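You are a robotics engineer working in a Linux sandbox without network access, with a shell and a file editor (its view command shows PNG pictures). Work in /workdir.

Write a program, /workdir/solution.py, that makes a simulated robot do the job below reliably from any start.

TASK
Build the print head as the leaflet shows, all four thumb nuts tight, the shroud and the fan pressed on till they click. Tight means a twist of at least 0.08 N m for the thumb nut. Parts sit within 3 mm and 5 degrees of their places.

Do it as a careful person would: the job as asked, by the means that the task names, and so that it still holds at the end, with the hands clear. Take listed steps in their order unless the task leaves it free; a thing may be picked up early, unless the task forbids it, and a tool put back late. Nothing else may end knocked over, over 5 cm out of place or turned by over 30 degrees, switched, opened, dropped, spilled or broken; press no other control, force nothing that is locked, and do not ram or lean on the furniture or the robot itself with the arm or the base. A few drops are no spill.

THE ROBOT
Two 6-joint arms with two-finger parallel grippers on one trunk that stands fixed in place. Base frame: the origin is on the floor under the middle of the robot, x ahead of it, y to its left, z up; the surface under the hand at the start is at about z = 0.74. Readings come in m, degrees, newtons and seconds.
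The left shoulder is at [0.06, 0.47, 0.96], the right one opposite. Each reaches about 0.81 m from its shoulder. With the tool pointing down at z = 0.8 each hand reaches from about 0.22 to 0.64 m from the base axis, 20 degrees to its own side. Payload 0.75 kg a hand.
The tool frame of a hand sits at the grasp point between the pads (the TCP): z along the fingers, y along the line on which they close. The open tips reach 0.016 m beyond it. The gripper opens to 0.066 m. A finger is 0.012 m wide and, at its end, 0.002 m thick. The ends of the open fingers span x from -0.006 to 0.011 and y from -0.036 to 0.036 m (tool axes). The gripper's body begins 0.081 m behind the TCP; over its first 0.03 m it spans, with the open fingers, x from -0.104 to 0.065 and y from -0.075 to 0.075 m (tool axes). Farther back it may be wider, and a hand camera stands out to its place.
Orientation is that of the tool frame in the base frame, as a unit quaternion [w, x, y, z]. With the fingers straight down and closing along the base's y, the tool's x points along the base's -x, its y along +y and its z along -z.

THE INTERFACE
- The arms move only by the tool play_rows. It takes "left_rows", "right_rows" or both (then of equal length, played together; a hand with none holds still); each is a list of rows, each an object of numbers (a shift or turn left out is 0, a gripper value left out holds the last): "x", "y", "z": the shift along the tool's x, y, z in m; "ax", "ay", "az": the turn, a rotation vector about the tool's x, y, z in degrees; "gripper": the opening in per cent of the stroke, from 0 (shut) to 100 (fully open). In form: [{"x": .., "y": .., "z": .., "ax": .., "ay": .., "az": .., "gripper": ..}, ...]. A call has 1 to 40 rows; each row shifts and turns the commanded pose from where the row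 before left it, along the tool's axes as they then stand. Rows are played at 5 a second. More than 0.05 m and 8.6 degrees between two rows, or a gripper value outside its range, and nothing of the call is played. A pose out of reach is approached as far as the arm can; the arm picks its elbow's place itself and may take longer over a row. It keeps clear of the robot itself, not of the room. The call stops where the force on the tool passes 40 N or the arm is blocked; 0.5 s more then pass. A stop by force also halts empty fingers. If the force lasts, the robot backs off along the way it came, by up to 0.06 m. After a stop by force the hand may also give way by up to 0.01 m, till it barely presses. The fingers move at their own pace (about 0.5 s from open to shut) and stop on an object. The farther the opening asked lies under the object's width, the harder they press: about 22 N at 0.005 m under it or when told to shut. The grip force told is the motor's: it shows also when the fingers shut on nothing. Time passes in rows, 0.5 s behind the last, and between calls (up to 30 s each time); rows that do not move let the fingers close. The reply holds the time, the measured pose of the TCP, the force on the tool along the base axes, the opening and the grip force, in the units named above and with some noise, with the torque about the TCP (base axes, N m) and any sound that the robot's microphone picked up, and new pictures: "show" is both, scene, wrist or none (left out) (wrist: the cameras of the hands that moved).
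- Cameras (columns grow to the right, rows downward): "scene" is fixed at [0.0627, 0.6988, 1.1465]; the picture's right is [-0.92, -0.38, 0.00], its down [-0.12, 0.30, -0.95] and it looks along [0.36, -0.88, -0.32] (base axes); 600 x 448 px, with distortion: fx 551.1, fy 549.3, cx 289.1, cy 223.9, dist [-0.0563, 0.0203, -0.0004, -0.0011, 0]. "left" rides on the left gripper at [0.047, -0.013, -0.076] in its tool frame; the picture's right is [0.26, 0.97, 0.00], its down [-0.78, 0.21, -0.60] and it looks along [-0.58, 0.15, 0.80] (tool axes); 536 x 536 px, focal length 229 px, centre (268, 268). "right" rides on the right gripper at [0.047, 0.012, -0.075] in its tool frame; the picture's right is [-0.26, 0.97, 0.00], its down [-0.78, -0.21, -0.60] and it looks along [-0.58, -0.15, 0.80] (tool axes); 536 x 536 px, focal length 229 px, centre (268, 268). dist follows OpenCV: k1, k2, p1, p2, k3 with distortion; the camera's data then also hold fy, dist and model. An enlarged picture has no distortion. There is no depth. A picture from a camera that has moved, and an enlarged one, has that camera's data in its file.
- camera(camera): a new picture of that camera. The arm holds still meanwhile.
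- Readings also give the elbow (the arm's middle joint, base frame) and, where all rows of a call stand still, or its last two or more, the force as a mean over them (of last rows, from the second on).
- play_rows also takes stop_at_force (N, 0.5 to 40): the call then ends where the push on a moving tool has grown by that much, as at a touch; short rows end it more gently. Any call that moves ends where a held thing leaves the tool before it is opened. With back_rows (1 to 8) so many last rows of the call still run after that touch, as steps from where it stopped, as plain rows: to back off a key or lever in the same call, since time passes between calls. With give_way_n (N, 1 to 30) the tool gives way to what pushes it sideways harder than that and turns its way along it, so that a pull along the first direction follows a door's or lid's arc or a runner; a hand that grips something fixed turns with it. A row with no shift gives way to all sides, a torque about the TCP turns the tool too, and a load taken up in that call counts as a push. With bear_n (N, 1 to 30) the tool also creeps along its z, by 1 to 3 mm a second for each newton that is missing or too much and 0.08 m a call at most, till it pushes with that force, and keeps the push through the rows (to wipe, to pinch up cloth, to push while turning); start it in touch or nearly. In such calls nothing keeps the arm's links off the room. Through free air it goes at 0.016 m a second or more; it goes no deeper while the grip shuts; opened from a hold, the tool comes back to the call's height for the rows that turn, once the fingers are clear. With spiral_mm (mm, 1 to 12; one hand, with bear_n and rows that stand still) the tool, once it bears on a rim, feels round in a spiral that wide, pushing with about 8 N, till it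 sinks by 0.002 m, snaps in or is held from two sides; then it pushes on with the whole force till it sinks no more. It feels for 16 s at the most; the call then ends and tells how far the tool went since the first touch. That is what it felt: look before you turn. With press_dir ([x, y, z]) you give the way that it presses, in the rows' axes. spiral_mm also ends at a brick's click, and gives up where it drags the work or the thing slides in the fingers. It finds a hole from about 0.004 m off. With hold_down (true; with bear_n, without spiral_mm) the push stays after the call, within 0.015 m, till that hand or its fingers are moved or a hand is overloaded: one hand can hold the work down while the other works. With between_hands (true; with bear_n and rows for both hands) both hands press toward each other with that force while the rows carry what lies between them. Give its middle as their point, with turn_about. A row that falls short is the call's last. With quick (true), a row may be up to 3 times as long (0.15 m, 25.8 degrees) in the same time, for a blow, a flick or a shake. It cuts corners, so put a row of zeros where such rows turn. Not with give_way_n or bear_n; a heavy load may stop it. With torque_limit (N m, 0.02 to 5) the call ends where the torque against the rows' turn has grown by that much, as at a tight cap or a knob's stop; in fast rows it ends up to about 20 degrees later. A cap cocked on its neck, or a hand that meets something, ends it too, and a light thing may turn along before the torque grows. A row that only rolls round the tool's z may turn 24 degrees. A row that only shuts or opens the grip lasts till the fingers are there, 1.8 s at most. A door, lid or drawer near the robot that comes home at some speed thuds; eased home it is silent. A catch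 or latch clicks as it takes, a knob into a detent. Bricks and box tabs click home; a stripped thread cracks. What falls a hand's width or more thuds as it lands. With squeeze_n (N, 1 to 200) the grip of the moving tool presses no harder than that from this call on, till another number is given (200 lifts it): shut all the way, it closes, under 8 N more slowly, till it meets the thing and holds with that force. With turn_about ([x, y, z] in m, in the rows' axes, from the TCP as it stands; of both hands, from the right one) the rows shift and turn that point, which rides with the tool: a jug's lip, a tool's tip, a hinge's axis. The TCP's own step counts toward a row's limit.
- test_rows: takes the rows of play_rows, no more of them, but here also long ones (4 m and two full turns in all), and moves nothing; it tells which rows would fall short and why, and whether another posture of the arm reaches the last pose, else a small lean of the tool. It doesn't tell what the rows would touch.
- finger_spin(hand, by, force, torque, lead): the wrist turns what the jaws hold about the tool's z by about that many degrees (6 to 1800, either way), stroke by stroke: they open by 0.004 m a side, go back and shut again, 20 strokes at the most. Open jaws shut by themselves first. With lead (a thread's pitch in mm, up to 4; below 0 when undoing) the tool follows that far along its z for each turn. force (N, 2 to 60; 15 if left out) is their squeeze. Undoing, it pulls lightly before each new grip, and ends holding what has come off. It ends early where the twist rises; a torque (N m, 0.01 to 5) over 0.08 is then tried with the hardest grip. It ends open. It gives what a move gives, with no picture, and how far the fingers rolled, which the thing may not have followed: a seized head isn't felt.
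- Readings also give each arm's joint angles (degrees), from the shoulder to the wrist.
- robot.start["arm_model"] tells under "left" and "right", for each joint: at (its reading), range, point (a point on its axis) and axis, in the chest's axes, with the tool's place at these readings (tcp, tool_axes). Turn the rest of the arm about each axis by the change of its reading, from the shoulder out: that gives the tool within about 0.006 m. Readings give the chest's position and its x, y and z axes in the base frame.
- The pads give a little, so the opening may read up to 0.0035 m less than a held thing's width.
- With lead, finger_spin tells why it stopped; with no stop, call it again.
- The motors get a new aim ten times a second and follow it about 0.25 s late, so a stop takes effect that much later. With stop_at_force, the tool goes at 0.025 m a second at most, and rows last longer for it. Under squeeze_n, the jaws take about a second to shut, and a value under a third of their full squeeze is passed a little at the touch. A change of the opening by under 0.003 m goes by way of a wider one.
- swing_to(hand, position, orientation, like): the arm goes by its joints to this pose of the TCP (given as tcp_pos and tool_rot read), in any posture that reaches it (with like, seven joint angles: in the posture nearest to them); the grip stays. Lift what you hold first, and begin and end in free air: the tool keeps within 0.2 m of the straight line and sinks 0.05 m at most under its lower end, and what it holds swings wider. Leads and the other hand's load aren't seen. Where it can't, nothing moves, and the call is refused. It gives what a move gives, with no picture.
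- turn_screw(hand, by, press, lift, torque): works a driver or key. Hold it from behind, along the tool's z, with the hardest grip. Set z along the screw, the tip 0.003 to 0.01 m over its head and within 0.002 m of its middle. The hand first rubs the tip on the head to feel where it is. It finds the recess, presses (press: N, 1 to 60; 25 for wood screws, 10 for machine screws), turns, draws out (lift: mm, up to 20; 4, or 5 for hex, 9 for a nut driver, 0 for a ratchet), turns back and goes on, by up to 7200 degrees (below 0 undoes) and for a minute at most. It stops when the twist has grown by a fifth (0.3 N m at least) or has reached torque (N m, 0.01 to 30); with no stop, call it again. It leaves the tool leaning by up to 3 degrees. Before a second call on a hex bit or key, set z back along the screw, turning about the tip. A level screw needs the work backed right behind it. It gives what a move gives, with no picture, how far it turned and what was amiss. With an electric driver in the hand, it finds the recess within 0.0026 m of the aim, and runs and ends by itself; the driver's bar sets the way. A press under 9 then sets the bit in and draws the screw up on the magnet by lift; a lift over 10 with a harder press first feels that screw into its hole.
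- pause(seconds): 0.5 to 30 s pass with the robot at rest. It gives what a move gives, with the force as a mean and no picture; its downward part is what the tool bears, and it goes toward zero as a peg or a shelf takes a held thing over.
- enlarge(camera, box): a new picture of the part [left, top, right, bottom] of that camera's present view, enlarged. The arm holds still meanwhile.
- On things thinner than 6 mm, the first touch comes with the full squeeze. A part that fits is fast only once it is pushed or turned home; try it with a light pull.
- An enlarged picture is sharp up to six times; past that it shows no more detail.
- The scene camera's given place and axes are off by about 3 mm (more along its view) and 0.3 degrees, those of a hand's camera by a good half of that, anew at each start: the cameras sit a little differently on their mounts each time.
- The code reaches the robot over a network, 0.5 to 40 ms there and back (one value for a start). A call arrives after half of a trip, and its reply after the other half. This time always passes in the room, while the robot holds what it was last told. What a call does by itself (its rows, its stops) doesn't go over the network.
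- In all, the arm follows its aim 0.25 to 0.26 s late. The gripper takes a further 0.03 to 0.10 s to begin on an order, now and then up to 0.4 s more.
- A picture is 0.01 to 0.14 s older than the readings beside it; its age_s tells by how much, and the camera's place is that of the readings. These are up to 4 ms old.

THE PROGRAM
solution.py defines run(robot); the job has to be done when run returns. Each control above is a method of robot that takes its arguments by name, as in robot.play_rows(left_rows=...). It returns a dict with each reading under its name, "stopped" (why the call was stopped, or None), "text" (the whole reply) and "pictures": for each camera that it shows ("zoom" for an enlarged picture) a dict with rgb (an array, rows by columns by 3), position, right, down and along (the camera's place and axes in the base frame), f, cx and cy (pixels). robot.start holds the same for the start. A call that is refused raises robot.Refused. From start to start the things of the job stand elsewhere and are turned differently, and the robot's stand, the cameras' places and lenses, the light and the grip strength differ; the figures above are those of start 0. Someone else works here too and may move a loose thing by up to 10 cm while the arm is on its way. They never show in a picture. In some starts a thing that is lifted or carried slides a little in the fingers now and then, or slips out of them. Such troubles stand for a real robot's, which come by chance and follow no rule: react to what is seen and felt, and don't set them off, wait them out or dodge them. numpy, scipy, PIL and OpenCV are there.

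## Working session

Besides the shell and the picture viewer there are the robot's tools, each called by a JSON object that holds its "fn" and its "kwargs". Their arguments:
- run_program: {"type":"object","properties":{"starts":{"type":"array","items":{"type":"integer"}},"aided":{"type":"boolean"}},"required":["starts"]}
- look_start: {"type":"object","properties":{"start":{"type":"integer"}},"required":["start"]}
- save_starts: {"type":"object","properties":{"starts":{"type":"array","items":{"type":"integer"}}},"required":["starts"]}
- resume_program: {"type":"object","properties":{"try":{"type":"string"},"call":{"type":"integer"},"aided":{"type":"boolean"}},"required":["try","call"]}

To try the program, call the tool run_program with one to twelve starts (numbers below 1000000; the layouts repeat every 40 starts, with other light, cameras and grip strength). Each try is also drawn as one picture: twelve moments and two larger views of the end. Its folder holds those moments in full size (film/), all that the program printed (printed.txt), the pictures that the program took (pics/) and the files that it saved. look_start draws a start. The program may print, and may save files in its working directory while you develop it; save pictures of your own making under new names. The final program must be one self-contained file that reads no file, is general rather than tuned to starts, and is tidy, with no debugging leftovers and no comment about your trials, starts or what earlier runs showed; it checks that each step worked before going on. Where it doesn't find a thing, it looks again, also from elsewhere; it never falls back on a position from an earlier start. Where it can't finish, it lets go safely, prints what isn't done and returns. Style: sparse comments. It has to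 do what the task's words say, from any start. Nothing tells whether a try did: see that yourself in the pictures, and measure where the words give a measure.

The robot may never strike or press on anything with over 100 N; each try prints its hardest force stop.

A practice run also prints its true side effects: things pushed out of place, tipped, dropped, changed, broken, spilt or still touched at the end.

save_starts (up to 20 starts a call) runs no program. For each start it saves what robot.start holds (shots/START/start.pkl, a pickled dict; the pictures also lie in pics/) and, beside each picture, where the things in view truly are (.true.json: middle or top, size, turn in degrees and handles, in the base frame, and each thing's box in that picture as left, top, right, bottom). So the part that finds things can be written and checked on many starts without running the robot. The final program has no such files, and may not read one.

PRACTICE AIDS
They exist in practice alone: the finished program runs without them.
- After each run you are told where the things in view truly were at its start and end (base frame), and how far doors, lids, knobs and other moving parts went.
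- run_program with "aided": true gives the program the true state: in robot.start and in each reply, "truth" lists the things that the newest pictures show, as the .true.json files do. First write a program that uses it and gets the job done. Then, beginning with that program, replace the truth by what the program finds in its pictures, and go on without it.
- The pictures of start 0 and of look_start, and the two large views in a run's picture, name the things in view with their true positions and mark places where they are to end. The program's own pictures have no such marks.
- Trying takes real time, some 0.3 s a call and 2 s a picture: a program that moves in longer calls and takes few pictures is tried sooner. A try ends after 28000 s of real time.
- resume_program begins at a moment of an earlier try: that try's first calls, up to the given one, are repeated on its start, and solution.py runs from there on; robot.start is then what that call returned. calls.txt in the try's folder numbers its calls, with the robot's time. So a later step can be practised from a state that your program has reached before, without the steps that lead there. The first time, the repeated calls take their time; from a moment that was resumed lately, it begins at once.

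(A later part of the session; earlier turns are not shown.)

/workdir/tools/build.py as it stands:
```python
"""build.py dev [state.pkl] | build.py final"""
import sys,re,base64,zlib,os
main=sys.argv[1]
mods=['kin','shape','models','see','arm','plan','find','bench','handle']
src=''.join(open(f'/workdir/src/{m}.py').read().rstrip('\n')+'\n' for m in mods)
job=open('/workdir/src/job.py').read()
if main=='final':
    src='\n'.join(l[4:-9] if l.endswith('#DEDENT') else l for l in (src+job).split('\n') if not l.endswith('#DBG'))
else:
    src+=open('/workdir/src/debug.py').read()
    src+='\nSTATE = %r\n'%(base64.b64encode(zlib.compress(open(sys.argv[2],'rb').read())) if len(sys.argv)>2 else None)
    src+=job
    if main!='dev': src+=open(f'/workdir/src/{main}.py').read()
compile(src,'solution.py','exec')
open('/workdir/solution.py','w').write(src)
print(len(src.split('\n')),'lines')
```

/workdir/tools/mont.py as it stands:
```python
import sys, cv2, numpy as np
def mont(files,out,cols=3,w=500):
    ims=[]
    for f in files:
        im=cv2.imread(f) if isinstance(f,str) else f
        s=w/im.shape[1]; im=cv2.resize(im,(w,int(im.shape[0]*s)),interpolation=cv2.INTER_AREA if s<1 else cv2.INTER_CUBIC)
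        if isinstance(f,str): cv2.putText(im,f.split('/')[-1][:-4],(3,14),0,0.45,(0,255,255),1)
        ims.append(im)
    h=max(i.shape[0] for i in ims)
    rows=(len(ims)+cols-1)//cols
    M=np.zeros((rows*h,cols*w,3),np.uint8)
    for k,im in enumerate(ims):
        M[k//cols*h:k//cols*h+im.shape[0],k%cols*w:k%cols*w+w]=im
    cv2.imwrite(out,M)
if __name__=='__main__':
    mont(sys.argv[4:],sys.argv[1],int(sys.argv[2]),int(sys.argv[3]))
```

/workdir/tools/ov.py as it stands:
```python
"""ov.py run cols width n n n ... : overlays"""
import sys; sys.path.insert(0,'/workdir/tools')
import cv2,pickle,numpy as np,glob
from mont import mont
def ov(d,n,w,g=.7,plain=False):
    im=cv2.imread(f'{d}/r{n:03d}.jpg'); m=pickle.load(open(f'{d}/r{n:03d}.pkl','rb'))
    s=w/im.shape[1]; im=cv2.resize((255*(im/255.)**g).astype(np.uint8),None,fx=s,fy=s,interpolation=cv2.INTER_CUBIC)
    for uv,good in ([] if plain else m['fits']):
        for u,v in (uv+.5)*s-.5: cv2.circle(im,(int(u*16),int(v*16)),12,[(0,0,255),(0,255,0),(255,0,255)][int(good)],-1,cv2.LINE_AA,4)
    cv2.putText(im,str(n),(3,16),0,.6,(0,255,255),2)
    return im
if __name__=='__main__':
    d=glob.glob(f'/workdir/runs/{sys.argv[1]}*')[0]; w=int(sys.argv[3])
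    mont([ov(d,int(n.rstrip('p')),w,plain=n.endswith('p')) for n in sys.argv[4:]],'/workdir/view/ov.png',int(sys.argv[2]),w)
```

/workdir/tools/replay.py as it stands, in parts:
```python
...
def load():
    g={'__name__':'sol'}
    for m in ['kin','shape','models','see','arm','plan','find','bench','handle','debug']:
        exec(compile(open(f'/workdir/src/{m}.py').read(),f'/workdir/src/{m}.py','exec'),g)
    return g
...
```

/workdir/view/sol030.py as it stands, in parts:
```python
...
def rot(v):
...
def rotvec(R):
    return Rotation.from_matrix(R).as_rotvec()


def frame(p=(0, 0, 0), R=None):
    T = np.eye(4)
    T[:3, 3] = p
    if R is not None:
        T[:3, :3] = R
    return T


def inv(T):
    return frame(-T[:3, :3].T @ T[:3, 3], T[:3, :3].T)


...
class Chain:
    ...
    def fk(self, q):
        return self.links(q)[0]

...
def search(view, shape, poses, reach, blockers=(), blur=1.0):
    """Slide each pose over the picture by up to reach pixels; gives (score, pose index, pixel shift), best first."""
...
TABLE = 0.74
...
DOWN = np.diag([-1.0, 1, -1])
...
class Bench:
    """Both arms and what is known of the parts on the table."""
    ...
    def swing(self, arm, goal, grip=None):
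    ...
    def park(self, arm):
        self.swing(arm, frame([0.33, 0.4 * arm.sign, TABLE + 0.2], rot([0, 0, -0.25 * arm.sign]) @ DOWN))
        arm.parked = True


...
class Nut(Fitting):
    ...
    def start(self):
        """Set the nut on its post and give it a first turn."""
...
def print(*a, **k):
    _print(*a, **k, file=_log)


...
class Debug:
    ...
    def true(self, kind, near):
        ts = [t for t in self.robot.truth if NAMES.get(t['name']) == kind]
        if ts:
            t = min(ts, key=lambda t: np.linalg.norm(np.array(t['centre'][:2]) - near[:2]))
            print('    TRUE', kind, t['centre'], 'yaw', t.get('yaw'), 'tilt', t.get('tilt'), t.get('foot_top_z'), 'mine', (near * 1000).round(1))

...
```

```bash
cd /workdir; python3 tools/ov.py 030_start0 3 500 319 320 322 324 326 329; awk '/== pick nut/{n++} n>=1' runs/030_start3/log.txt | grep -n -E 'pick nut|Trying' | head
```

```text
1:== pick nut [372.55 -96.28] right tilt 0 0 width 0.019399999999999997 clock 335
29:Trying again: the plate is not where it was.
```

View /workdir/view/ov.png

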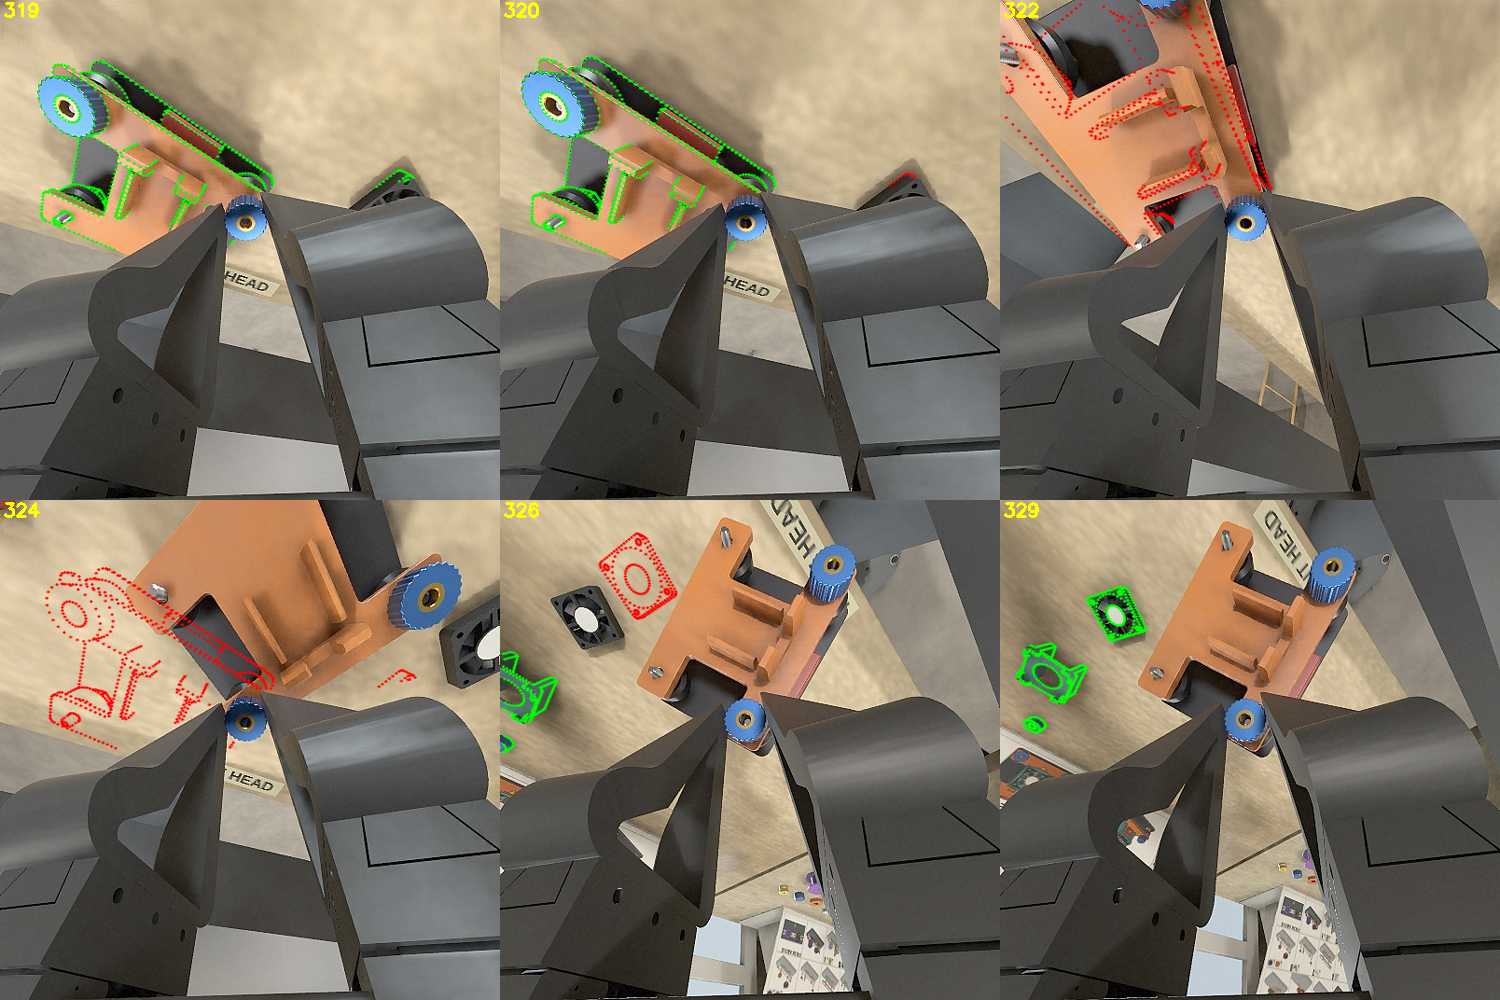

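```bash
cd /workdir; awk '/== pick nut/{n++} n>=1' runs/030_start3/log.txt | cut -c1-220 | sed -n '8,34p'; echo; echo START5;  awk '/== pick nut/{n++} n>=4' runs/030_start5/log.txt | cut -c1-220 | head -60
```

```text
    closed 0.0181 [ 0.06  0.97  1.17  0.4  -0.09 -0.27]
   pic 158 (call 332, 353 s) plate 0.70/357 s3 [1.8, -1.3, 0.7]; hotend 0.57/181 s0 [0.0, -0.1, -0.3]; nut 0.85/68 s0 [-0.1, -0.2, -0.2] +0/0
    grip 0.76/59 s1 [-0.79 -0.23 17.63] moved [-0.52 -0.24 -0.68  0.18 -0.87  0.2 ] w 0.0181
   pic 159 (call 333, 353 s) plate 0.65/101 s2 [0.2, -0.1, 0.0] +0/0
    settle [ 4.44 -0.87 -9.05  0.49 -0.46 -0.23]
    settle [-0.79 -0.36 -0.91  0.04  0.17 -0.16]
   pic 160 (call 335, 354 s) plate 0.73/320 s1 [0.1, -0.2, 0.0]; hotend 0.56/164 s1 [0.0, -0.2, -0.3]; nut 0.86/68 s0 [-0.1, -0.1, -0.3] +0/0
    settle [-0.84 -0.49 -1.6   0.01  0.19 -0.13]
    settle [ 0.4   1.29  0.09  0.3  -0.07  0.11]
    settle [ 0.46  0.33  0.67 -0.03 -0.14  0.14]
   pic 161 (call 340, 359 s) plate 0.70/318 s3 [0.9, 0.5, 0.4]; hotend 0.56/155 s0 [-0.0, -0.1, -0.2]; nut 0.86/68 s0 [-0.1, -0.1, -0.4] +0/0
    grip 0.79/59 s0 [-0.83 -0.26 17.58] moved [-0.04 -0.03 -0.05  0.1  -0.69  0.02] w 0.0181
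   pic 162 (call 341, 359 s) plate 0.60/82 s5 [0.5, -0.3, 0.4] +0/0
    off [-0.88 -0.89  4.79  0.14  0.47 -1.22] press 5.1 [-3.7 -6.   7.4]
   pic 163 (call 343, 362 s) plate 0.65/400 s5 [0.8, 0.7, 0.9]; nut 0.88/69 s0 [0.0, -0.4, -0.7]; nut 0.84/32 s1 [0.2, 0.1, 0.2] +0/0
    grip 0.80/59 s0 [-0.9  -0.27 17.66] moved [-0.07 -0.01  0.08  0.23  1.06  0.06] w 0.0181
   pic 164 (call 344, 362 s) plate 0.45/68 s1 [0.2, -0.2, 0.1] +0/0
    off [-0.43 -1.56  3.4   0.24 -0.66 33.02] press 3.1 [-1.8 -3.2  5.7]
    pull [0.6571673735604457, 0.6692417673078294]
   pic 165 (call 349, 367 s) !plate 0.12/319 s10 [-2.1, 1.0, 0.5]; !hotend 0.30/179 s0 [0.1, -0.3, -0.5]; !nut 0.13/68 s0 [-0.1, 0.4, -0.1] +0/0
   pic 166 (call 350, 367 s) !plate 0.10/323 s0 [-1.0, 1.0, -0.3]; !hotend 0.22/146 s0 [0.2, 0.4, 0.4]; !nut 0.14/61 s0 [-0.1, 0.1, 0.0] +0/0
Trying again: the plate is not where it was.
   pic 167 (call 353, 374 s) hotend 0.52/149 s1 [1.2, 0.1, -0.6]; !nut 0.00/69 s0 [0.0, 0.0, -0.0]; !nut 0.02/70 s0 [-0.0, -0.1, 0.1]; nut 0.86/39 s0 [0.5, 0.4, 0.2] +0/0
  forget nut [398.55 -39.29]
  forget nut [475.73 -89.  ]
   spot pic  [386. -76.] ['plate']
   pic 168 (call 356, 374 s) plate 0.13/400 c0.49 s4 +0/0

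START5
== pick nut [590.27  56.22] left tilt 30 0 width 0.019399999999999997 clock 692
   pic 265 (call 647, 699 s) hotend 0.58/113 s1 [-0.8, -0.4, -0.3]; nut 0.93/69 s0 [0.3, -0.2, -0.5] +0/0
    settle [  1.92  -3.54 -23.44  -0.18  -1.22  -0.3 ]
    settle [-0.36  0.6   0.65 -0.27  0.01  0.07]
   pic 266 (call 649, 701 s) hotend 0.69/25 s0 [-0.3, -0.1, 0.1]; nut 0.92/69 s0 [0.2, -0.4, -0.2] +0/0
    settle [ 0.29 -0.19  0.89  0.03 -0.12  0.05]
    TRUE nut [0.588, 0.058, 0.745] yaw 7.0 tilt 0 [0.74, 0.75] mine [590.3  56.2 740. ]
    closed 0.0183 [ 0.2  -0.39  1.2   0.04 -0.12  0.03]
   pic 267 (call 654, 707 s) plate 0.47/24 s0 [0.8, 0.1, -0.3]; hotend 0.65/137 s2 [-0.7, -1.7, -0.1] +0/0
    grip 0.89/57 s1 [ 7.58  0.19 18.65] moved [ 0.31  0.17 -0.72  0.06 -0.63 -0.15] w 0.0182
   pic 268 (call 655, 707 s)  +0/0
    down [350.  227.5] [-1.11  0.8  -0.63  0.29  0.28  0.32] press 2.3
   pic 269 (call 659, 712 s) plate 0.43/47 s2 [-0.2, 0.8, -1.0]; hotend 0.49/199 s1 [0.5, -0.7, -1.0]; nut 0.94/69 s0 [0.1, -0.5, -0.5] +0/0
    TRUE nut [0.35, 0.227, 0.745] yaw 10.0 tilt 0 [0.74, 0.75] mine [351.1 226.5 740. ]
== pick nut [351.06 226.48] left tilt 0 0 width 0.019399999999999997 clock 712
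   pic 270 (call 661, 713 s) plate 0.49/32 s3 [0.3, 0.3, -0.7]; hotend 0.57/198 s1 [0.9, -0.4, -1.0]; nut 0.94/69 s1 [0.0, -0.1, -0.7] +0/0
    settle [ -9.29   1.26 -26.1   20.96  22.17  -0.68]
    settle [-4.09  2.22 -5.07  0.41  0.66 -0.22]
    settle [-2.52  1.87 -3.13  0.21  0.44 -0.09]
    settle [-1.76  1.07 -2.36  0.08  0.3  -0.09]
   pic 271 (call 665, 720 s) hotend 0.62/206 s0 [0.2, -0.2, 0.6]; nut 0.91/68 s1 [0.9, -0.3, -0.2] +0/0
    settle [-0.57  0.7  -1.35  0.33  0.09  0.  ]
    TRUE nut [0.35, 0.227, 0.745] yaw 10.0 tilt 0 [0.74, 0.75] mine [351.  226.5 740. ]
    closed 0.0182 [-0.39  0.54 -0.93  0.31  0.04 -0.01]
   pic 272 (call 670, 729 s) plate 0.71/400 s2 [-0.9, 0.0, 0.5] +0/0
    grip 0.82/57 s2 [ 1.73  0.24 19.3 ] moved [ 0.53  0.22 -1.13 -0.14  0.22 -0.08] w 0.0182
   pic 273 (call 671, 729 s) plate 0.64/95 s1 [-0.1, -0.1, 0.1] +0/0
    settle [-2.9  -4.19 -5.14 -0.74  0.21 -0.15]
    settle [-1.65 -1.92 -0.91 -0.4   0.29  0.03]
    settle [-1.54 -1.41 -0.85 -0.27  0.23  0.05]
    settle [-1.44 -1.42 -0.68 -0.28  0.22  0.06]
    settle [-1.35 -1.38 -0.55 -0.26  0.25  0.13]
    settle [-1.35 -1.37 -0.3  -0.28  0.24  0.13]
    settle [-1.26 -1.37 -0.21 -0.29  0.24  0.14]
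    settle [-1.26 -1.38 -0.03 -0.29  0.24  0.14]
    settle [-1.11 -1.38  0.06 -0.31  0.24  0.16]
   pic 274 (call 680, 738 s) plate 0.71/400 s2 [-0.3, 0.0, 0.1] +0/0
    settle [-1.33 -1.35 -0.48 -0.31  0.16  0.15]
    settle [-1.24 -1.35 -0.39 -0.32  0.16  0.16]
    settle [-1.42 -1.52 -0.38 -0.34  0.16  0.15]
    settle [-1.42 -1.54 -0.2  -0.35  0.16  0.15]
    settle [-1.33 -1.52 -0.04 -0.37  0.15  0.15]
    settle [-1.35 -1.48  0.08 -0.33  0.16  0.15]
    settle [-1.26 -1.48  0.17 -0.34  0.15  0.15]
    settle [-1.25 -1.42  0.43 -0.34  0.15  0.15]
    settle [-1.25 -1.43  0.52 -0.34  0.15  0.15]
   pic 275 (call 689, 747 s) plate 0.71/400 s0 [0.0, 0.0, 0.2] +0/0
    grip 0.82/57 s0 [ 1.78  0.26 19.18] moved [ 0.05  0.02 -0.12 -0.21 -0.07  0.09] w 0.0182
   pic 276 (call 690, 747 s) plate 0.59/98 s1 [0.1, -0.1, -0.2] +0/0
    settle [-1.14 -1.38  0.79 -0.46 -0.07  0.23]
    settle [-1.04 -1.39  0.88 -0.46 -0.08  0.24]
    settle [-1.04 -1.39  0.97 -0.47 -0.08  0.24]
    settle [-1.02 -1.47  1.08 -0.5  -0.08  0.24]
    settle [-1.02 -1.56  1.18 -0.52 -0.08  0.24]
    settle [-0.85 -1.77  1.19 -0.56 -0.1   0.25]
    settle [-0.85 -1.77  1.19 -0.56 -0.1   0.25]
    settle [-0.84 -1.75  1.26 -0.55 -0.12  0.23]
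    settle [-0.84 -1.75  1.35 -0.56 -0.12  0.23]
   pic 277 (call 699, 756 s) plate 0.72/400 s3 [-0.0, 0.3, 0.2] +0/0
    settle [-0.87 -1.62  0.88 -0.55 -0.17  0.25]
```

```bash
cd /workdir; for s in 1 9 16 5; do echo START $s; grep -E 'nut turns|WRENCH|pick nut|pull' runs/030_start$s/log.txt | sed -E "s/\(('car'|'thu'), //g" | cut -c1-170 | head -75 > /tmp/n$s.txt; done; cat /tmp/n16.txt
```

```text
START 1
START 9
START 16
START 5
== pick nut [399.75 138.08] left tilt 0 0 width 0.019399999999999997 clock 351
    nut turns 0.91 plate turned -6.0 [[0.342, -0.002, 0.76], -102.0, 0), [0.38, 0.03, 0.783], 106.0, 0)]
    nut turns 1.84 plate turned -0.3 [[0.341, -0.002, 0.76], -102.0, 0), [0.379, 0.031, 0.782], 129.0, 0)]
    nut turns 2.77 plate turned -13.6 [[0.334, 0.01, 0.76], -116.0, 0), [0.379, 0.033, 0.782], 154.0, 0)]
    nut turns 3.70 plate turned -8.7 [[0.331, 0.018, 0.76], -125.0, 0), [0.378, 0.033, 0.781], 177.0, 0)]
    nut turns 4.63 plate turned -47.6 [[0.335, 0.058, 0.76], -172.0, 0), [0.378, 0.034, 0.78], -159.0, 0)]
    nut turns 5.46 plate turned -0.4 [[0.335, 0.058, 0.76], -173.0, 0), [0.378, 0.034, 0.78], -92.0, 0)]
    nut turns 6.07 plate turned -0.3 [[0.335, 0.058, 0.76], -173.0, 0), [0.379, 0.033, 0.779], 52.0, 0)]
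    WRENCH False rolled 35.5 twist 0.050 press 23.1
    nut turns 6.07 plate turned -0.1 [[0.335, 0.058, 0.76], -173.0, 0), [0.379, 0.033, 0.779], 16.0, 0)]
    WRENCH True rolled 25.6 twist -0.044 press 1.2
    nut turns 6.07 plate turned -1.8 [[0.336, 0.06, 0.76], -175.0, 0), [0.379, 0.033, 0.779], -5.0, 0)]
== pick nut [425.71 -20.62] right tilt 0 0 width 0.019399999999999997 clock 471
    nut turns 0.91 plate turned -10.1 [[0.343, 0.053, 0.76], 175.0, 0), [0.3, 0.026, 0.783], 98.0, 0)]
    nut turns 1.84 plate turned -8.0 [[0.345, 0.046, 0.76], 167.0, 0), [0.299, 0.026, 0.782], 120.0, 0)]
    nut turns 2.77 plate turned -4.4 [[0.346, 0.042, 0.76], 163.0, 0), [0.299, 0.025, 0.782], 144.0, 0)]
    nut turns 3.70 plate turned -20.9 [[0.35, 0.024, 0.76], 142.0, 0), [0.3, 0.026, 0.781], 168.0, 0)]
    nut turns 3.70 plate turned -0.1 [[0.35, 0.024, 0.76], 142.0, 0), [0.3, 0.026, 0.781], 168.0, 0)]
    nut turns 4.53 plate turned -0.4 [[0.35, 0.025, 0.76], 141.0, 0), [0.3, 0.026, 0.78], -116.0, 0)]
    nut turns 5.14 plate turned 0.7 [[0.349, 0.025, 0.76], 142.0, 0), [0.299, 0.026, 0.78], 152.0, 0)]
    WRENCH False rolled 35.7 twist -0.040 press 20.3
    nut turns 5.14 plate turned -0.1 [[0.349, 0.024, 0.76], 142.0, 0), [0.299, 0.025, 0.78], 116.0, 0)]
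    WRENCH False rolled 35.4 twist 0.021 press 23.3
    nut turns 5.14 plate turned -0.3 [[0.349, 0.024, 0.76], 142.0, 0), [0.299, 0.025, 0.78], 80.0, 0)]
    nut turns 5.98 plate turned 0.3 [[0.348, 0.025, 0.76], 142.0, 0), [0.298, 0.026, 0.779], 150.0, 0)]
    WRENCH False rolled 35.6 twist 0.002 press 26.8
    nut turns 5.98 plate turned 0.3 [[0.348, 0.024, 0.76], 142.0, 0), [0.298, 0.025, 0.779], 114.0, 0)]
    WRENCH False rolled 35.5 twist 0.000 press 21.3
    nut turns 5.98 plate turned 0.2 [[0.348, 0.024, 0.76], 143.0, 0), [0.298, 0.025, 0.779], 79.0, 0)]
    nut turns 6.81 plate turned -5.8 [[0.348, 0.021, 0.76], 137.0, 0), [0.298, 0.027, 0.779], 18.0, 0)]
    WRENCH True rolled 11.9 twist -0.027 press -3.1
    nut turns 6.81 plate turned -1.2 [[0.347, 0.02, 0.76], 136.0, 0), [0.298, 0.027, 0.779], 16.0, 0)]
== pick nut [ 647.69 -143.19] right tilt 30 0 width 0.019399999999999997 clock 647
== pick nut [315.03 141.3 ] left tilt 0 0 width 0.019399999999999997 clock 670
    nut turns 0.91 plate turned -4.6 [[0.35, 0.025, 0.76], 130.0, 0), [0.398, 0.013, 0.783], -65.0, 0)]
    nut turns 1.84 plate turned -5.7 [[0.35, 0.031, 0.76], 124.0, 0), [0.397, 0.014, 0.782], -40.0, 0)]
    nut turns 2.77 plate turned -1.2 [[0.349, 0.033, 0.76], 123.0, 0), [0.396, 0.015, 0.782], -16.0, 0)]
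    nut turns 3.70 plate turned -0.1 [[0.349, 0.033, 0.76], 123.0, 0), [0.396, 0.016, 0.781], 9.0, 0)]
    nut turns 4.63 plate turned -0.0 [[0.348, 0.034, 0.76], 123.0, 0), [0.395, 0.017, 0.78], 35.0, 0)]
    nut turns 5.46 plate turned -3.6 [[0.352, 0.035, 0.76], 119.0, 0), [0.397, 0.015, 0.779], 143.0, 0)]
    nut turns 6.07 plate turned 0.0 [[0.352, 0.035, 0.76], 119.0, 0), [0.397, 0.015, 0.779], -76.0, 0)]
    WRENCH True rolled 34.2 twist -0.050 press 0.7
    nut turns 6.07 plate turned -0.8 [[0.352, 0.036, 0.76], 119.0, 0), [0.397, 0.015, 0.779], -110.0, 0)]
== pick nut [561.55 -11.76] right tilt 30 0 width 0.019399999999999997 clock 788
== pick nut [301.77 140.3 ] left tilt 0 0 width 0.019399999999999997 clock 808
    nut turns 0.91 plate turned 0.3 [[0.35, 0.036, 0.76], 117.0, 0), [0.359, 0.085, 0.783], 116.0, 0)]
    nut turns 1.84 plate turned -2.3 [[0.348, 0.037, 0.76], 114.0, 0), [0.359, 0.086, 0.782], 140.0, 0)]
    nut turns 2.77 plate turned -0.3 [[0.348, 0.038, 0.76], 114.0, 0), [0.359, 0.086, 0.781], 165.0, 0)]
    nut turns 3.70 plate turned -0.8 [[0.348, 0.038, 0.76], 113.0, 0), [0.36, 0.087, 0.781], -170.0, 0)]
    nut turns 4.63 plate turned -5.2 [[0.344, 0.041, 0.76], 108.0, 0), [0.36, 0.089, 0.78], -145.0, 0)]
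    nut turns 5.46 plate turned -0.1 [[0.344, 0.041, 0.76], 108.0, 0), [0.36, 0.088, 0.779], -85.0, 0)]
    nut turns 6.07 plate turned -0.1 [[0.344, 0.041, 0.76], 108.0, 0), [0.361, 0.088, 0.779], 98.0, 0)]
    WRENCH False rolled 34.8 twist 0.184 press 21.4
    nut turns 6.07 plate turned -10.1 [[0.336, 0.045, 0.76], 98.0, 0), [0.36, 0.088, 0.779], 63.0, 0)]
    WRENCH False rolled 35.2 twist 0.111 press 23.2
    nut turns 6.07 plate turned -3.7 [[0.333, 0.047, 0.76], 94.0, 0), [0.36, 0.089, 0.779], 60.0, 0)]
    WRENCH False rolled 35.3 twist 0.156 press 26.0
    WRENCH False rolled 34.8 twist 0.149 press 28.1
    WRENCH False rolled 35.6 twist 0.097 press 25.8
    WRENCH False rolled 35.7 twist -0.012 press -0.3
    WRENCH False rolled 35.6 twist 0.055 press 4.9
    WRENCH False rolled 35.4 twist 0.111 press 22.2
    WRENCH False rolled 35.6 twist 0.141 press 22.8
    WRENCH False rolled 35.6 twist 0.146 press 22.9
```

```bash
cd /workdir; cat > src/t8.py <<'EOF'


def run(robot):
    bench = Bench(robot)
    out = []
    def row(A, B):
        D = inv(A) @ B
        return dict(zip(('x', 'y', 'z', 'ax', 'ay', 'az'), np.r_[D[:3, 3], np.degrees(rotvec(D[:3, :3]))].tolist()))
    arm = bench.arms[1]
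    bench.park(bench.arms[0])
    bench.swing(arm, frame([0.42, -0.15, TABLE + 0.12], rot([0, 0, 0.6]) @ DOWN))
    now = arm.chain.fk(arm.aim)
    shown = 0
    for z in (0.757, 0.80):
      for tilt in (0, 20):
        for y in (0.05, -0.05, -0.125, -0.2, -0.275):
            for yaw in range(-120, 211, 30):
                R = rot([0, 0, np.radians(yaw)]) @ rot([0, -np.radians(tilt), 0]) @ DOWN
                xs = 0.40 - 0.008 * np.arange(37)
                poses = [now, frame([0.41, -0.1, 0.82], rot([0, 0, (np.radians(yaw) + 0.6) / 2]) @ DOWN)] + [frame([x, y, z], R) for x in xs]
                rows = [row(A, B) for A, B in zip(poses, poses[1:])]
                t0 = time.time()
                try:
                    r = robot.test_rows(right_rows=rows)
                    text = r['text']
                except robot.Refused as e:
                    text = 'REFUSED ' + str(e)
                if shown < 2:
                    print({k: v for k, v in r.items() if k != 'text'})
                    shown += 1
                print(z, tilt, y, yaw, '%.1f' % (time.time() - t0), text.replace('\n', ' | ')[:900])
                out.append((z, tilt, y, yaw, text))
    pickle.dump(out, open('probe.pkl', 'wb'))
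EOF
python3 tools/build.py t8
```

```text
2026 lines
```

{"fn": "run_program", "kwargs": {"starts": [0]}}

```text
start 0: the program ran to its end; ended at 7 s after 242 calls; force stops 0; side effects: none; picture: runs/031_start0/film.png
truly, at the start (base frame, m): carriage plate middle [0.445, -0.043, 0.76], turned -86.0 degrees; round spacer middle [0.537, -0.117, 0.744], turned 172.0 degrees; carriage wheel middle [0.318, -0.034, 0.745], turned -101.0 degrees; round spacer middle [0.305, 0.084, 0.744], turned -10.0 degrees; carriage wheel middle [0.33, 0.032, 0.745], turned 40.0 degrees; hex spacer middle [0.445, 0.201, 0.744], turned -169.0 degrees; carriage wheel middle [0.573, -0.312, 0.745], turned 93.0 degrees; hex spacer middle [0.364, -0.03, 0.744], turned -70.0 degrees; carriage wheel middle [0.499, -0.299, 0.745], turned 24.0 degrees; hot end mount middle [0.551, 0.09, 0.753], turned -101.0 degrees; hot end middle [0.369, 0.099, 0.751], turned -56.0 degrees; thumb nut middle [0.571, -0.043, 0.745], turned 142.0 degrees; thumb nut middle [0.605, -0.195, 0.745], turned 30.0 degrees; thumb nut middle [0.362, -0.221, 0.745], turned 172.0 degrees; thumb nut middle [0.414, -0.201, 0.745], turned -3.0 degrees; fan shroud middle [0.499, -0.192, 0.755], turned 91.0 degrees
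truly, at the end (base frame, m): carriage plate middle [0.445, -0.043, 0.76], turned -86.0 degrees; round spacer middle [0.537, -0.117, 0.744], turned 172.0 degrees; carriage wheel middle [0.318, -0.034, 0.745], turned -101.0 degrees; round spacer middle [0.305, 0.084, 0.744], turned -10.0 degrees; carriage wheel middle [0.33, 0.032, 0.745], turned 40.0 degrees; hex spacer middle [0.445, 0.201, 0.744], turned -169.0 degrees; carriage wheel middle [0.573, -0.312, 0.745], turned 93.0 degrees; hex spacer middle [0.364, -0.03, 0.744], turned -70.0 degrees; carriage wheel middle [0.499, -0.299, 0.745], turned 24.0 degrees; hot end mount middle [0.551, 0.09, 0.753], turned -101.0 degrees; hot end middle [0.369, 0.099, 0.751], turned -56.0 degrees; thumb nut middle [0.571, -0.043, 0.745], turned 142.0 degrees; thumb nut middle [0.605, -0.195, 0.745], turned 30.0 degrees; thumb nut middle [0.362, -0.221, 0.745], turned 172.0 degrees; thumb nut middle [0.414, -0.201, 0.745], turned -3.0 degrees; fan shroud middle [0.499, -0.192, 0.755], turned 91.0 degrees
```

```bash
cd /workdir; head -c 5000 runs/031_start0/log.txt
```

```text
{'stopped': None, 'right hand would fall short': 'row 2, 3, 4, 5, 6, 7, 8, 9, 10, 11, 12, 13, 14, 15, 16, 17, 18, 19, 20, 21, 22, 23, 24, 25, 26, 27, 28, 29, 30, 31, 32, 33, 34, 35, 36, 37, 38 (row 2: joint 2 at its end (1 is at the shoulder); short by 0.03 m and 14.0 degrees; no clear posture reaches the last pose from here)', 'pictures': {}}
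0.757 0 0.05 -120 1.4 right hand would fall short: row 2, 3, 4, 5, 6, 7, 8, 9, 10, 11, 12, 13, 14, 15, 16, 17, 18, 19, 20, 21, 22, 23, 24, 25, 26, 27, 28, 29, 30, 31, 32, 33, 34, 35, 36, 37, 38 (row 2: joint 2 at its end (1 is at the shoulder); short by 0.03 m and 14.0 degrees; no clear posture reaches the last pose from here)
{'stopped': None, 'right hand would fall short': 'row 2, 3, 4, 5, 6, 23, 24, 25, 26, 27, 28, 29, 30, 31, 32, 33, 34, 35, 36, 37, 38 (row 2: joint 2 at its end (1 is at the shoulder); short by 0.031 m and 11.0 degrees; no clear posture reaches the last pose from here)', 'pictures': {}}
0.757 0 0.05 -90 0.7 right hand would fall short: row 2, 3, 4, 5, 6, 23, 24, 25, 26, 27, 28, 29, 30, 31, 32, 33, 34, 35, 36, 37, 38 (row 2: joint 2 at its end (1 is at the shoulder); short by 0.031 m and 11.0 degrees; no clear posture reaches the last pose from here)
0.757 0 0.05 -60 0.7 right hand would fall short: row 2, 3, 4, 5, 6, 23, 24, 25, 26, 27, 28, 29, 30, 31, 32, 33, 34, 35, 36, 37, 38 (row 2: joint 2 at its end (1 is at the shoulder); short by 0.029 m and 8.0 degrees; no clear posture reaches the last pose from here)
0.757 0 0.05 -30 0.6 right hand would fall short: row 2, 3, 4, 5, 6, 24, 25, 26, 27, 28, 29, 30, 31, 32, 33, 34, 35, 36, 37, 38 (row 2: joint 2 at its end (1 is at the shoulder); short by 0.03 m and 6.0 degrees; no clear posture reaches the last pose from here)
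0.757 0 0.05 0 0.6 right hand would fall short: row 2, 3, 4, 5, 6, 24, 25, 26, 27, 28, 29, 30, 31, 32, 33, 34, 35, 36, 37, 38 (row 2: joint 2 at its end (1 is at the shoulder); short by 0.028 m and 3.0 degrees; no clear posture reaches the last pose from here)
0.757 0 0.05 30 0.6 right hand would fall short: row 2, 3, 4, 5, 6, 24, 25, 26, 27, 28, 29, 30, 31, 32, 33, 34, 35, 36, 37, 38 (row 2: joint 2 at its end (1 is at the shoulder); short by 0.028 m and 0.0 degrees; no clear posture reaches the last pose from here)
0.757 0 0.05 60 0.6 right hand would fall short: row 2, 3, 4, 5, 6, 23, 24, 25, 26, 27, 28, 29, 30, 31, 32, 33, 34, 35, 36, 37, 38 (row 2: joint 2 at its end (1 is at the shoulder); short by 0.028 m and 2.0 degrees; no clear posture reaches the last pose from here)
0.757 0 0.05 90 0.7 right hand would fall short: row 2, 3, 4, 5, 6, 23, 24, 25, 26, 27, 28, 29, 30, 31, 32, 33, 34, 35, 36, 37, 38 (row 2: joint 2 at its end (1 is at the shoulder); short by 0.03 m and 5.0 degrees; no clear posture reaches the last pose from here)
0.757 0 0.05 120 0.6 right hand would fall short: row 2, 3, 4, 5, 6, 7, 23, 24, 25, 26, 27, 28, 29, 30, 31, 32, 33, 34, 35, 36, 37, 38 (row 2: joint 2 at its end (1 is at the shoulder); short by 0.03 m and 8.0 degrees; no clear posture reaches the last pose from here)
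0.757 0 0.05 150 0.6 right hand would fall short: row 2, 3, 4, 5, 6, 24, 25, 26, 27, 28, 29, 30, 31, 32, 33, 34, 35, 36, 37, 38 (row 2: joint 2 at its end (1 is at the shoulder); short by 0.029 m and 10.0 degrees; no clear posture reaches the last pose from here)
0.757 0 0.05 180 0.5 right hand would fall short: row 2, 3, 4, 5, 6, 27, 28, 29, 30, 31, 32, 33, 34, 35, 36, 37, 38 (row 2: joint 2 at its end (1 is at the shoulder); short by 0.03 m and 13.0 degrees; no clear posture reaches the last pose from here)
0.757 0 0.05 210 0.6 right hand would fall short: row 2, 3, 4, 5, 6, 24, 25, 26, 27, 28, 29, 30, 31, 32, 33, 34, 35, 36, 37, 38 (row 2: joint 2 at its end (1 is at the shoulder); short by 0.029 m and 15.0 degrees; no clear posture reaches the last pose from here)
0.757 0 -0.05 -120 0.5 right hand would fall short: row 11, 12, 13, 14, 15, 16, 17, 18, 19, 20, 21, 22, 23, 24, 25, 26, 27, 28, 29, 30, 31, 32, 33, 34, 35, 36, 37, 38 (row 11: joint 6 at its end (1 is at the shoulder); short by 0.01 m and 1.0 degrees; no clear posture reaches the last pose from here)
0.757 0 -0.05 -90 0.7 right hand would fall short: row 22, 23, 24, 25, 26, 27, 28, 29, 30, 31, 32, 33, 34, 35, 36, 37, 38 (row 22: the arm would meet the robot's body; short by 0.009 m and 0.0 degrees; no clear posture reaches the last pose from here)
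0.757 0 -0.05 -60 0.6 right hand would fall short: row 22, 23, 24, 25, 26, 27, 28, 29, 30, 31, 32, 33, 34, 35, 36, 37, 38 (row 22: the arm would meet the robot's body; short by 0.006 m and 0.0 degrees; no clear posture reaches the last pose from here)
0.757 0 -0.05 -30 0.6 right hand would fall short: row 24, 25, 26, 27, 28, 29, 30, 31, 32, 33, 34, 35, 36, 37, 38 (row 24: the arm would meet the robot's body; short by 0.004 m and 0.0 degrees; no clear posture reaches the last pose from here)
0.757 0 -0.05 0 0.6 right hand would fall short: row 24, 25, 26, 27, 28, 29, 30, 31, 32, 3
```

```bash
cd /workdir; cat > tools/keep.py <<'EOF'
import pickle,re,numpy as np
P=pickle.load(open('/workdir/runs/031_start0/probe.pkl','rb'))
tab={}
for z,tilt,y,yaw,text in P:
    m=re.search(r'row ([\d, ]+) \((.*)\)',text)
    if not m: tab[z,tilt,y,yaw]='  ok  '; continue
    rows=[int(v) for v in m.group(1).split(',')]
    k=38
    if k not in rows: tab[z,tilt,y,yaw]=' ok*  '; continue
    while k-1 in rows: k-=1
    why=m.group(2); first=rows[0]==k
    sh=re.search(r'short by ([\d.]+)',why)
    x=0.40-0.008*(k-2)+(float(sh.group(1)) if first and sh else 0.007)
    tab[z,tilt,y,yaw]='%4d%s '%(x*1000,'?' if not first else 'B' if 'body' in why else 'i' if 'itself' in why else re.search(r'joint (\d)',why).group(1) if 'joint' in why else 'r')
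print(' '*18,''.join('%5d '%a for a in range(-120,211,30)))
for z in (0.757,0.8):
  for tilt in (0,20):
    for y in (0.05,-0.05,-0.125,-0.2,-0.275):
        print('%.3f %2d %7.3f  '%(z,tilt,y),''.join(tab[z,tilt,y,a] for a in range(-120,211,30)))
print(set(re.sub(r'[\d.]+','N',re.search(r'\((.*)\)',t[4]).group(1)) for t in P if '(' in t[4]))
EOF
python3 tools/keep.py; python3 - <<'EOF'
import pickle,numpy as np
s=pickle.load(open('/workdir/shots/0/start.pkl','rb'))
m=s['arm_model']['right']
for k in m: print(k, np.round(np.array(m[k],float),3).tolist())
EOF
```

```text
                    -120   -90   -60   -30     0    30    60    90   120   150   180   210 
0.757  0   0.050    4302  239?  239?  231?  231?  231?  239?  239?  239?  231?  207?  231? 
0.757  0  -0.050    3386  249B  246B  228B  232B  229B  244B  249B  248B  227B  203B  228B 
0.757  0  -0.125    2826  250B  247B  227B  232B  229B  246B  249B  248B  226B  202B  227B 
0.757  0  -0.200    246B  249B  247B  227B  233B  229B  246B  249B  247B  226B  201B  226B 
0.757  0  -0.275    246B  249B  246B  226B  233B  230B  245B  249B  247B  225B  201B  223? 
0.757 20   0.050    4782  4672  4512  247?  265B  261B  262B  251B  232B  215?  183?  215? 
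0.757 20  -0.050    343?  251B  261B  249B  264B  260B  261B  251B  234B  211B  183B  215? 
0.757 20  -0.125    2986  250B  261B  249B  264B  260B  261B  250B  235B  210B  182B  212B 
0.757 20  -0.200    2506  250B  260B  249B  263B  259B  260B  250B  235B  210B  182B  211B 
0.757 20  -0.275    233B  249B  260B  249B  263B  258B  260B  249B  234B  209B  181B  215? 
0.800  0   0.050    4242  231?  231?  215?  191?  215?  231?  231?  231?  215?  191?  223? 
0.800  0  -0.050    3386  230B  231B  217B  194B  218B  231B  230B  232B  218B  194B  219B 
0.800  0  -0.125    2826  230B  231B  217B  194B  218B  231B  230B  232B  218B  194B  219B 
0.800  0  -0.200    2346  230B  231B  217B  193B  217B  232B  230B  232B  218B  194B  219B 
0.800  0  -0.275    231B  229B  230B  217B  193B  217B  231B  230B  232B  218B  194B  215? 
0.800 20   0.050    4722  4622  239?  231?  209B  231B  241B  234B  225B  207?  183?  207? 
0.800 20  -0.050    343?  233B  242B  234B  211B  232B  241B  233B  225B  208B  183B  209B 
0.800 20  -0.125    2986  233B  243B  234B  213B  233B  242B  233B  225B  208B  183B  209B 
0.800 20  -0.200    2506  232B  243B  235B  213B  235B  243B  233B  225B  207B  182B  209B 
0.800 20  -0.275    224B  232B  244B  237B  213B  236B  244B  232B  224B  207B  182B  207? 
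{'row N: joint N at its end (N is at the shoulder); short by N m and N degrees; no clear posture reaches the last pose from here', "row N: the arm would meet the robot's body; short by N m and N degrees; no clear posture reaches the last pose from here"}
at [25.41, 5.61, 0.0, 89.0, -0.02, 86.01, 25.29]
range [[-175.0, 175.0], [-104.0, 70.0], [0.0, 0.0], [2.0, 178.0], [-175.0, 175.0], [-105.0, 126.0], [-175.0, 175.0]]
point [[0.06, -0.47, -0.048], [0.06, -0.47, 0.0], [0.06, -0.47, 0.0], [0.14, -0.432, 0.293], [0.32, -0.346, 0.277], [0.41, -0.304, 0.269], [0.409, -0.304, 0.164]]
axis [[0.0, 0.0, 1.0], [-0.429, 0.903, 0.0], [0.0, 0.0, 0.0], [-0.429, 0.903, 0.0], [0.9, 0.428, -0.08], [-0.429, 0.903, -0.0], [-0.01, -0.005, -1.0]]
slides [0.0, 0.0, 0.0, 0.0, 0.0, 0.0, 0.0]
tcp [0.408, -0.305, 0.069]
tool_axes [[-1.0, -0.001, 0.009], [-0.001, 1.0, -0.005], [-0.009, -0.005, -1.0]]
```

View /workdir/runs/030_start8/film.png

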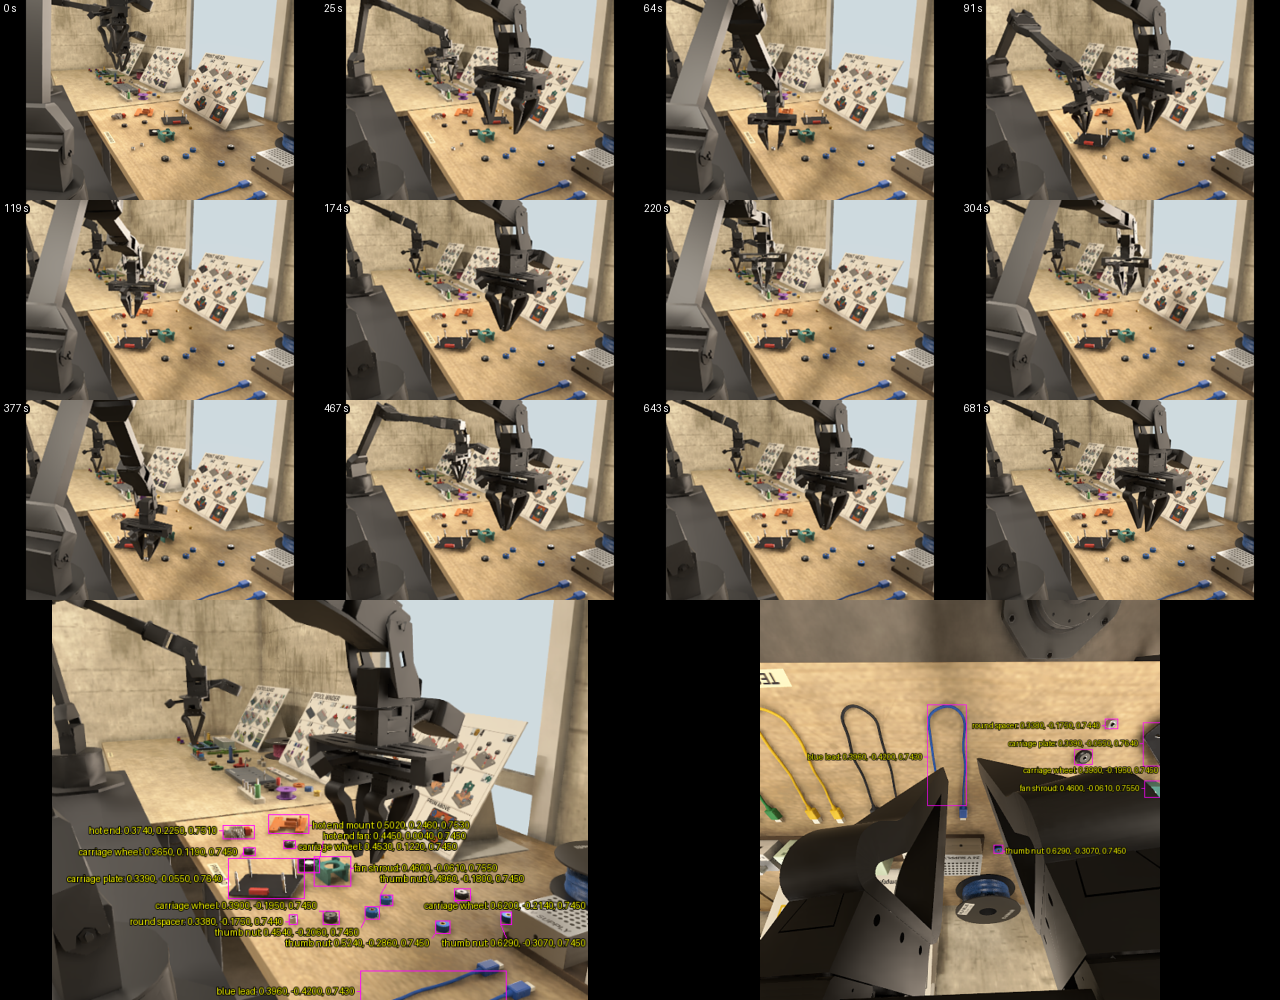

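```bash
cd /workdir; grep -v -E 'settle|pic ' runs/030_start8/log.txt | cut -c1-200 | head -70; python3 - <<'EOF'
import json,glob
for t in json.load(open('/workdir/shots/8/pics/000_scene.true.json')) if glob.glob('/workdir/shots/8/pics/000_scene.true.json') else []:
    print(t if isinstance(t,str) else (t.get('name'),t.get('centre')))
EOF
```

```text
fingers left [0.87, 0.96] [[0.3, -0.8, 1.7], [0.3, -0.8, 1.6]]
  found plate [569.43  93.76] 162 0.74 0.96
  found mount [501.79 243.83] -122 0.85 0.86
  found hotend [373.28 228.39] 82 0.65 1.00
  found wheel [360.21 120.47] -0 0.84 1.00
  found wheel [449.01 121.76] -0 0.85 1.00
  found round [350.87 -75.03] 0 0.69 1.00
  found round [313.76 -91.05] 0 0.77 1.00
  found hex [648.23 198.19] 40 0.78 0.88
  found hex [581.83 -14.46] -2 0.78 1.00
  found fan [441.47   5.62] 72 0.89 0.92
  found round [786.58 300.27] 0 0.54 0.75
  found round [769.36 264.38] -0 0.54 0.88
  found wheel [ 390.67 -193.54] -0 0.87 1.00
  found nut [ 496.76 -176.58] 0 0.92 1.00
  found nut [ 455.   -204.13] -0 0.94 1.00
fingers right [0.89, 0.89] [[-2.7, 2.2, 1.6], [-2.7, 2.2, 1.7]]
  found shroud [458.57 -59.04] 2 0.77 1.00
  found wheel [ 619.14 -212.68] 0 0.83 1.00
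  found nut [ 522.84 -284.76] 0 0.95 1.00
  found nut [ 628.71 -305.4 ] 0 0.92 1.00
== site [ 0.34 -0.05] ['round']
== pick round [325.53 -90.41] right tilt 0 0 width 0.012 clock 49
    TRUE round [0.325, -0.092, 0.745] yaw -173.0 tilt 0 [0.74, 0.749] mine [325.1 -90.6 740. ]
    closed 0.0112 [ 0.4   0.01  1.57  0.03 -0.08 -0.07]
    grip 0.77/95 s0 [ 3.41 -0.06 15.65] moved [ 0.13 -0.06 -0.28 -0.14  0.32  0.  ] w 0.0112
    down [ 337.5 -160. ] [ 0.45 -0.83 -0.38 -0.29 -0.09  0.29] press 3.3
    TRUE round [0.337, -0.16, 0.744] yaw 166.0 tilt 0 [0.74, 0.749] mine [ 337.  -159.1  740. ]
== site [ 0.34 -0.05] []
== pick plate [578.88  94.26] left tilt 10 0 width 0.005 clock 74
    TRUE plate [0.578, 0.092, 0.76] yaw 163.0 tilt 0 [0.74, 0.78] mine [579.1  94.8 740. ]
    closed 0.0043 [ 0.59  0.54  0.38 -0.17  0.07  0.15]
    grip 0.58/114 s0 [-39.1  -18.47  38.65] moved [ 0.18  0.1   0.49 -0.09  0.05 -0.07] w 0.0043
    down [340. -50.] [-1.75  0.09  0.6  -0.04  0.38  0.05] press 0.5
    TRUE plate [0.34, -0.056, 0.764] yaw 141.0 tilt 5 [0.739, 0.789] mine [341.4 -51.9 740. ]
== pick round [ 337.29 -157.6 ] right tilt 0 0 width 0.012 clock 95
    TRUE round [0.337, -0.16, 0.744] yaw 166.0 tilt 0 [0.74, 0.749] mine [ 336.8 -158.5  740. ]
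    closed 0.0108 [-1.05 -1.29  0.01 -0.27  0.26  0.1 ]
Trying again: the plate is not where it was.
  found plate [341.28 -53.09] 143 0.45 1.00
  gather ['plate']
    grip 0.76/90 s0 [ 4.91 -0.08 17.36] moved [-0.29 -0.08 -0.11  0.01  0.19 -0.03] w 0.0108
    down [ 337.5 -172.5] [-0.95 -1.01 -0.38 -0.26 -0.01 -0.  ] press 1.7
    TRUE round [0.339, -0.173, 0.744] yaw 166.0 tilt 0 [0.74, 0.749] mine [ 338.7 -171.5  740. ]
== pick round [ 338.67 -171.53] right tilt 0 0 width 0.012 clock 127
    TRUE round [0.338, -0.172, 0.745] yaw 166.0 tilt 0 [0.74, 0.749] mine [ 338.6 -171.2  740. ]
    closed 0.0112 [ 0.49 -0.84  1.44  0.1   0.   -0.17]
Trying again: the plate is not where it was.
  found plate [341.04 -53.63] -38 0.48 0.87
  gather ['plate']
    grip 0.76/95 s1 [ 3.39 -0.06 15.34] moved [-0.26 -0.07 -0.72 -0.05  0.2   0.01] w 0.0112
    down [ 337.5 -172.5] [-1.62 -1.25 -0.35 -0.24 -0.01  0.07] press 4.4
    TRUE round [0.339, -0.173, 0.744] yaw 166.0 tilt 0 [0.74, 0.749] mine [ 338.6 -171.5  740. ]
== pick round [ 338.58 -171.5 ] right tilt 0 0 width 0.012 clock 152
    TRUE round [0.338, -0.174, 0.745] yaw 166.0 tilt 0 [0.74, 0.749] mine [ 338.8 -171.4  740. ]
    closed 0.0112 [ 0.52  0.39  0.41  0.03 -0.06 -0.04]
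Trying again: the plate is not where it was.
  gather ['plate']
  gather ['plate']
  gather ['plate']
  gather ['plate']
  gather ['plate']
  found plate [341.81 -56.38] 138 0.44 1.00
  gather ['plate']
  forget plate [341.79 -56.37]
  found plate [342.66 -55.3 ] -39 0.54 0.93
  gather ['plate']
    grip 0.75/93 s1 [ 3.77 -0.08 16.5 ] moved [ 0.92 -0.08 -0.58 -0.11  0.66  0.02] w 0.0112
    down [ 337.5 -172.5] [-0.34 -0.04  0.56  0.02  0.13 -0.27] press 3.4
    TRUE round [0.336, -0.175, 0.744] yaw 166.0 tilt 0 [0.74, 0.749] mine [ 337.8 -172.4  740. ]
time_s
things
```

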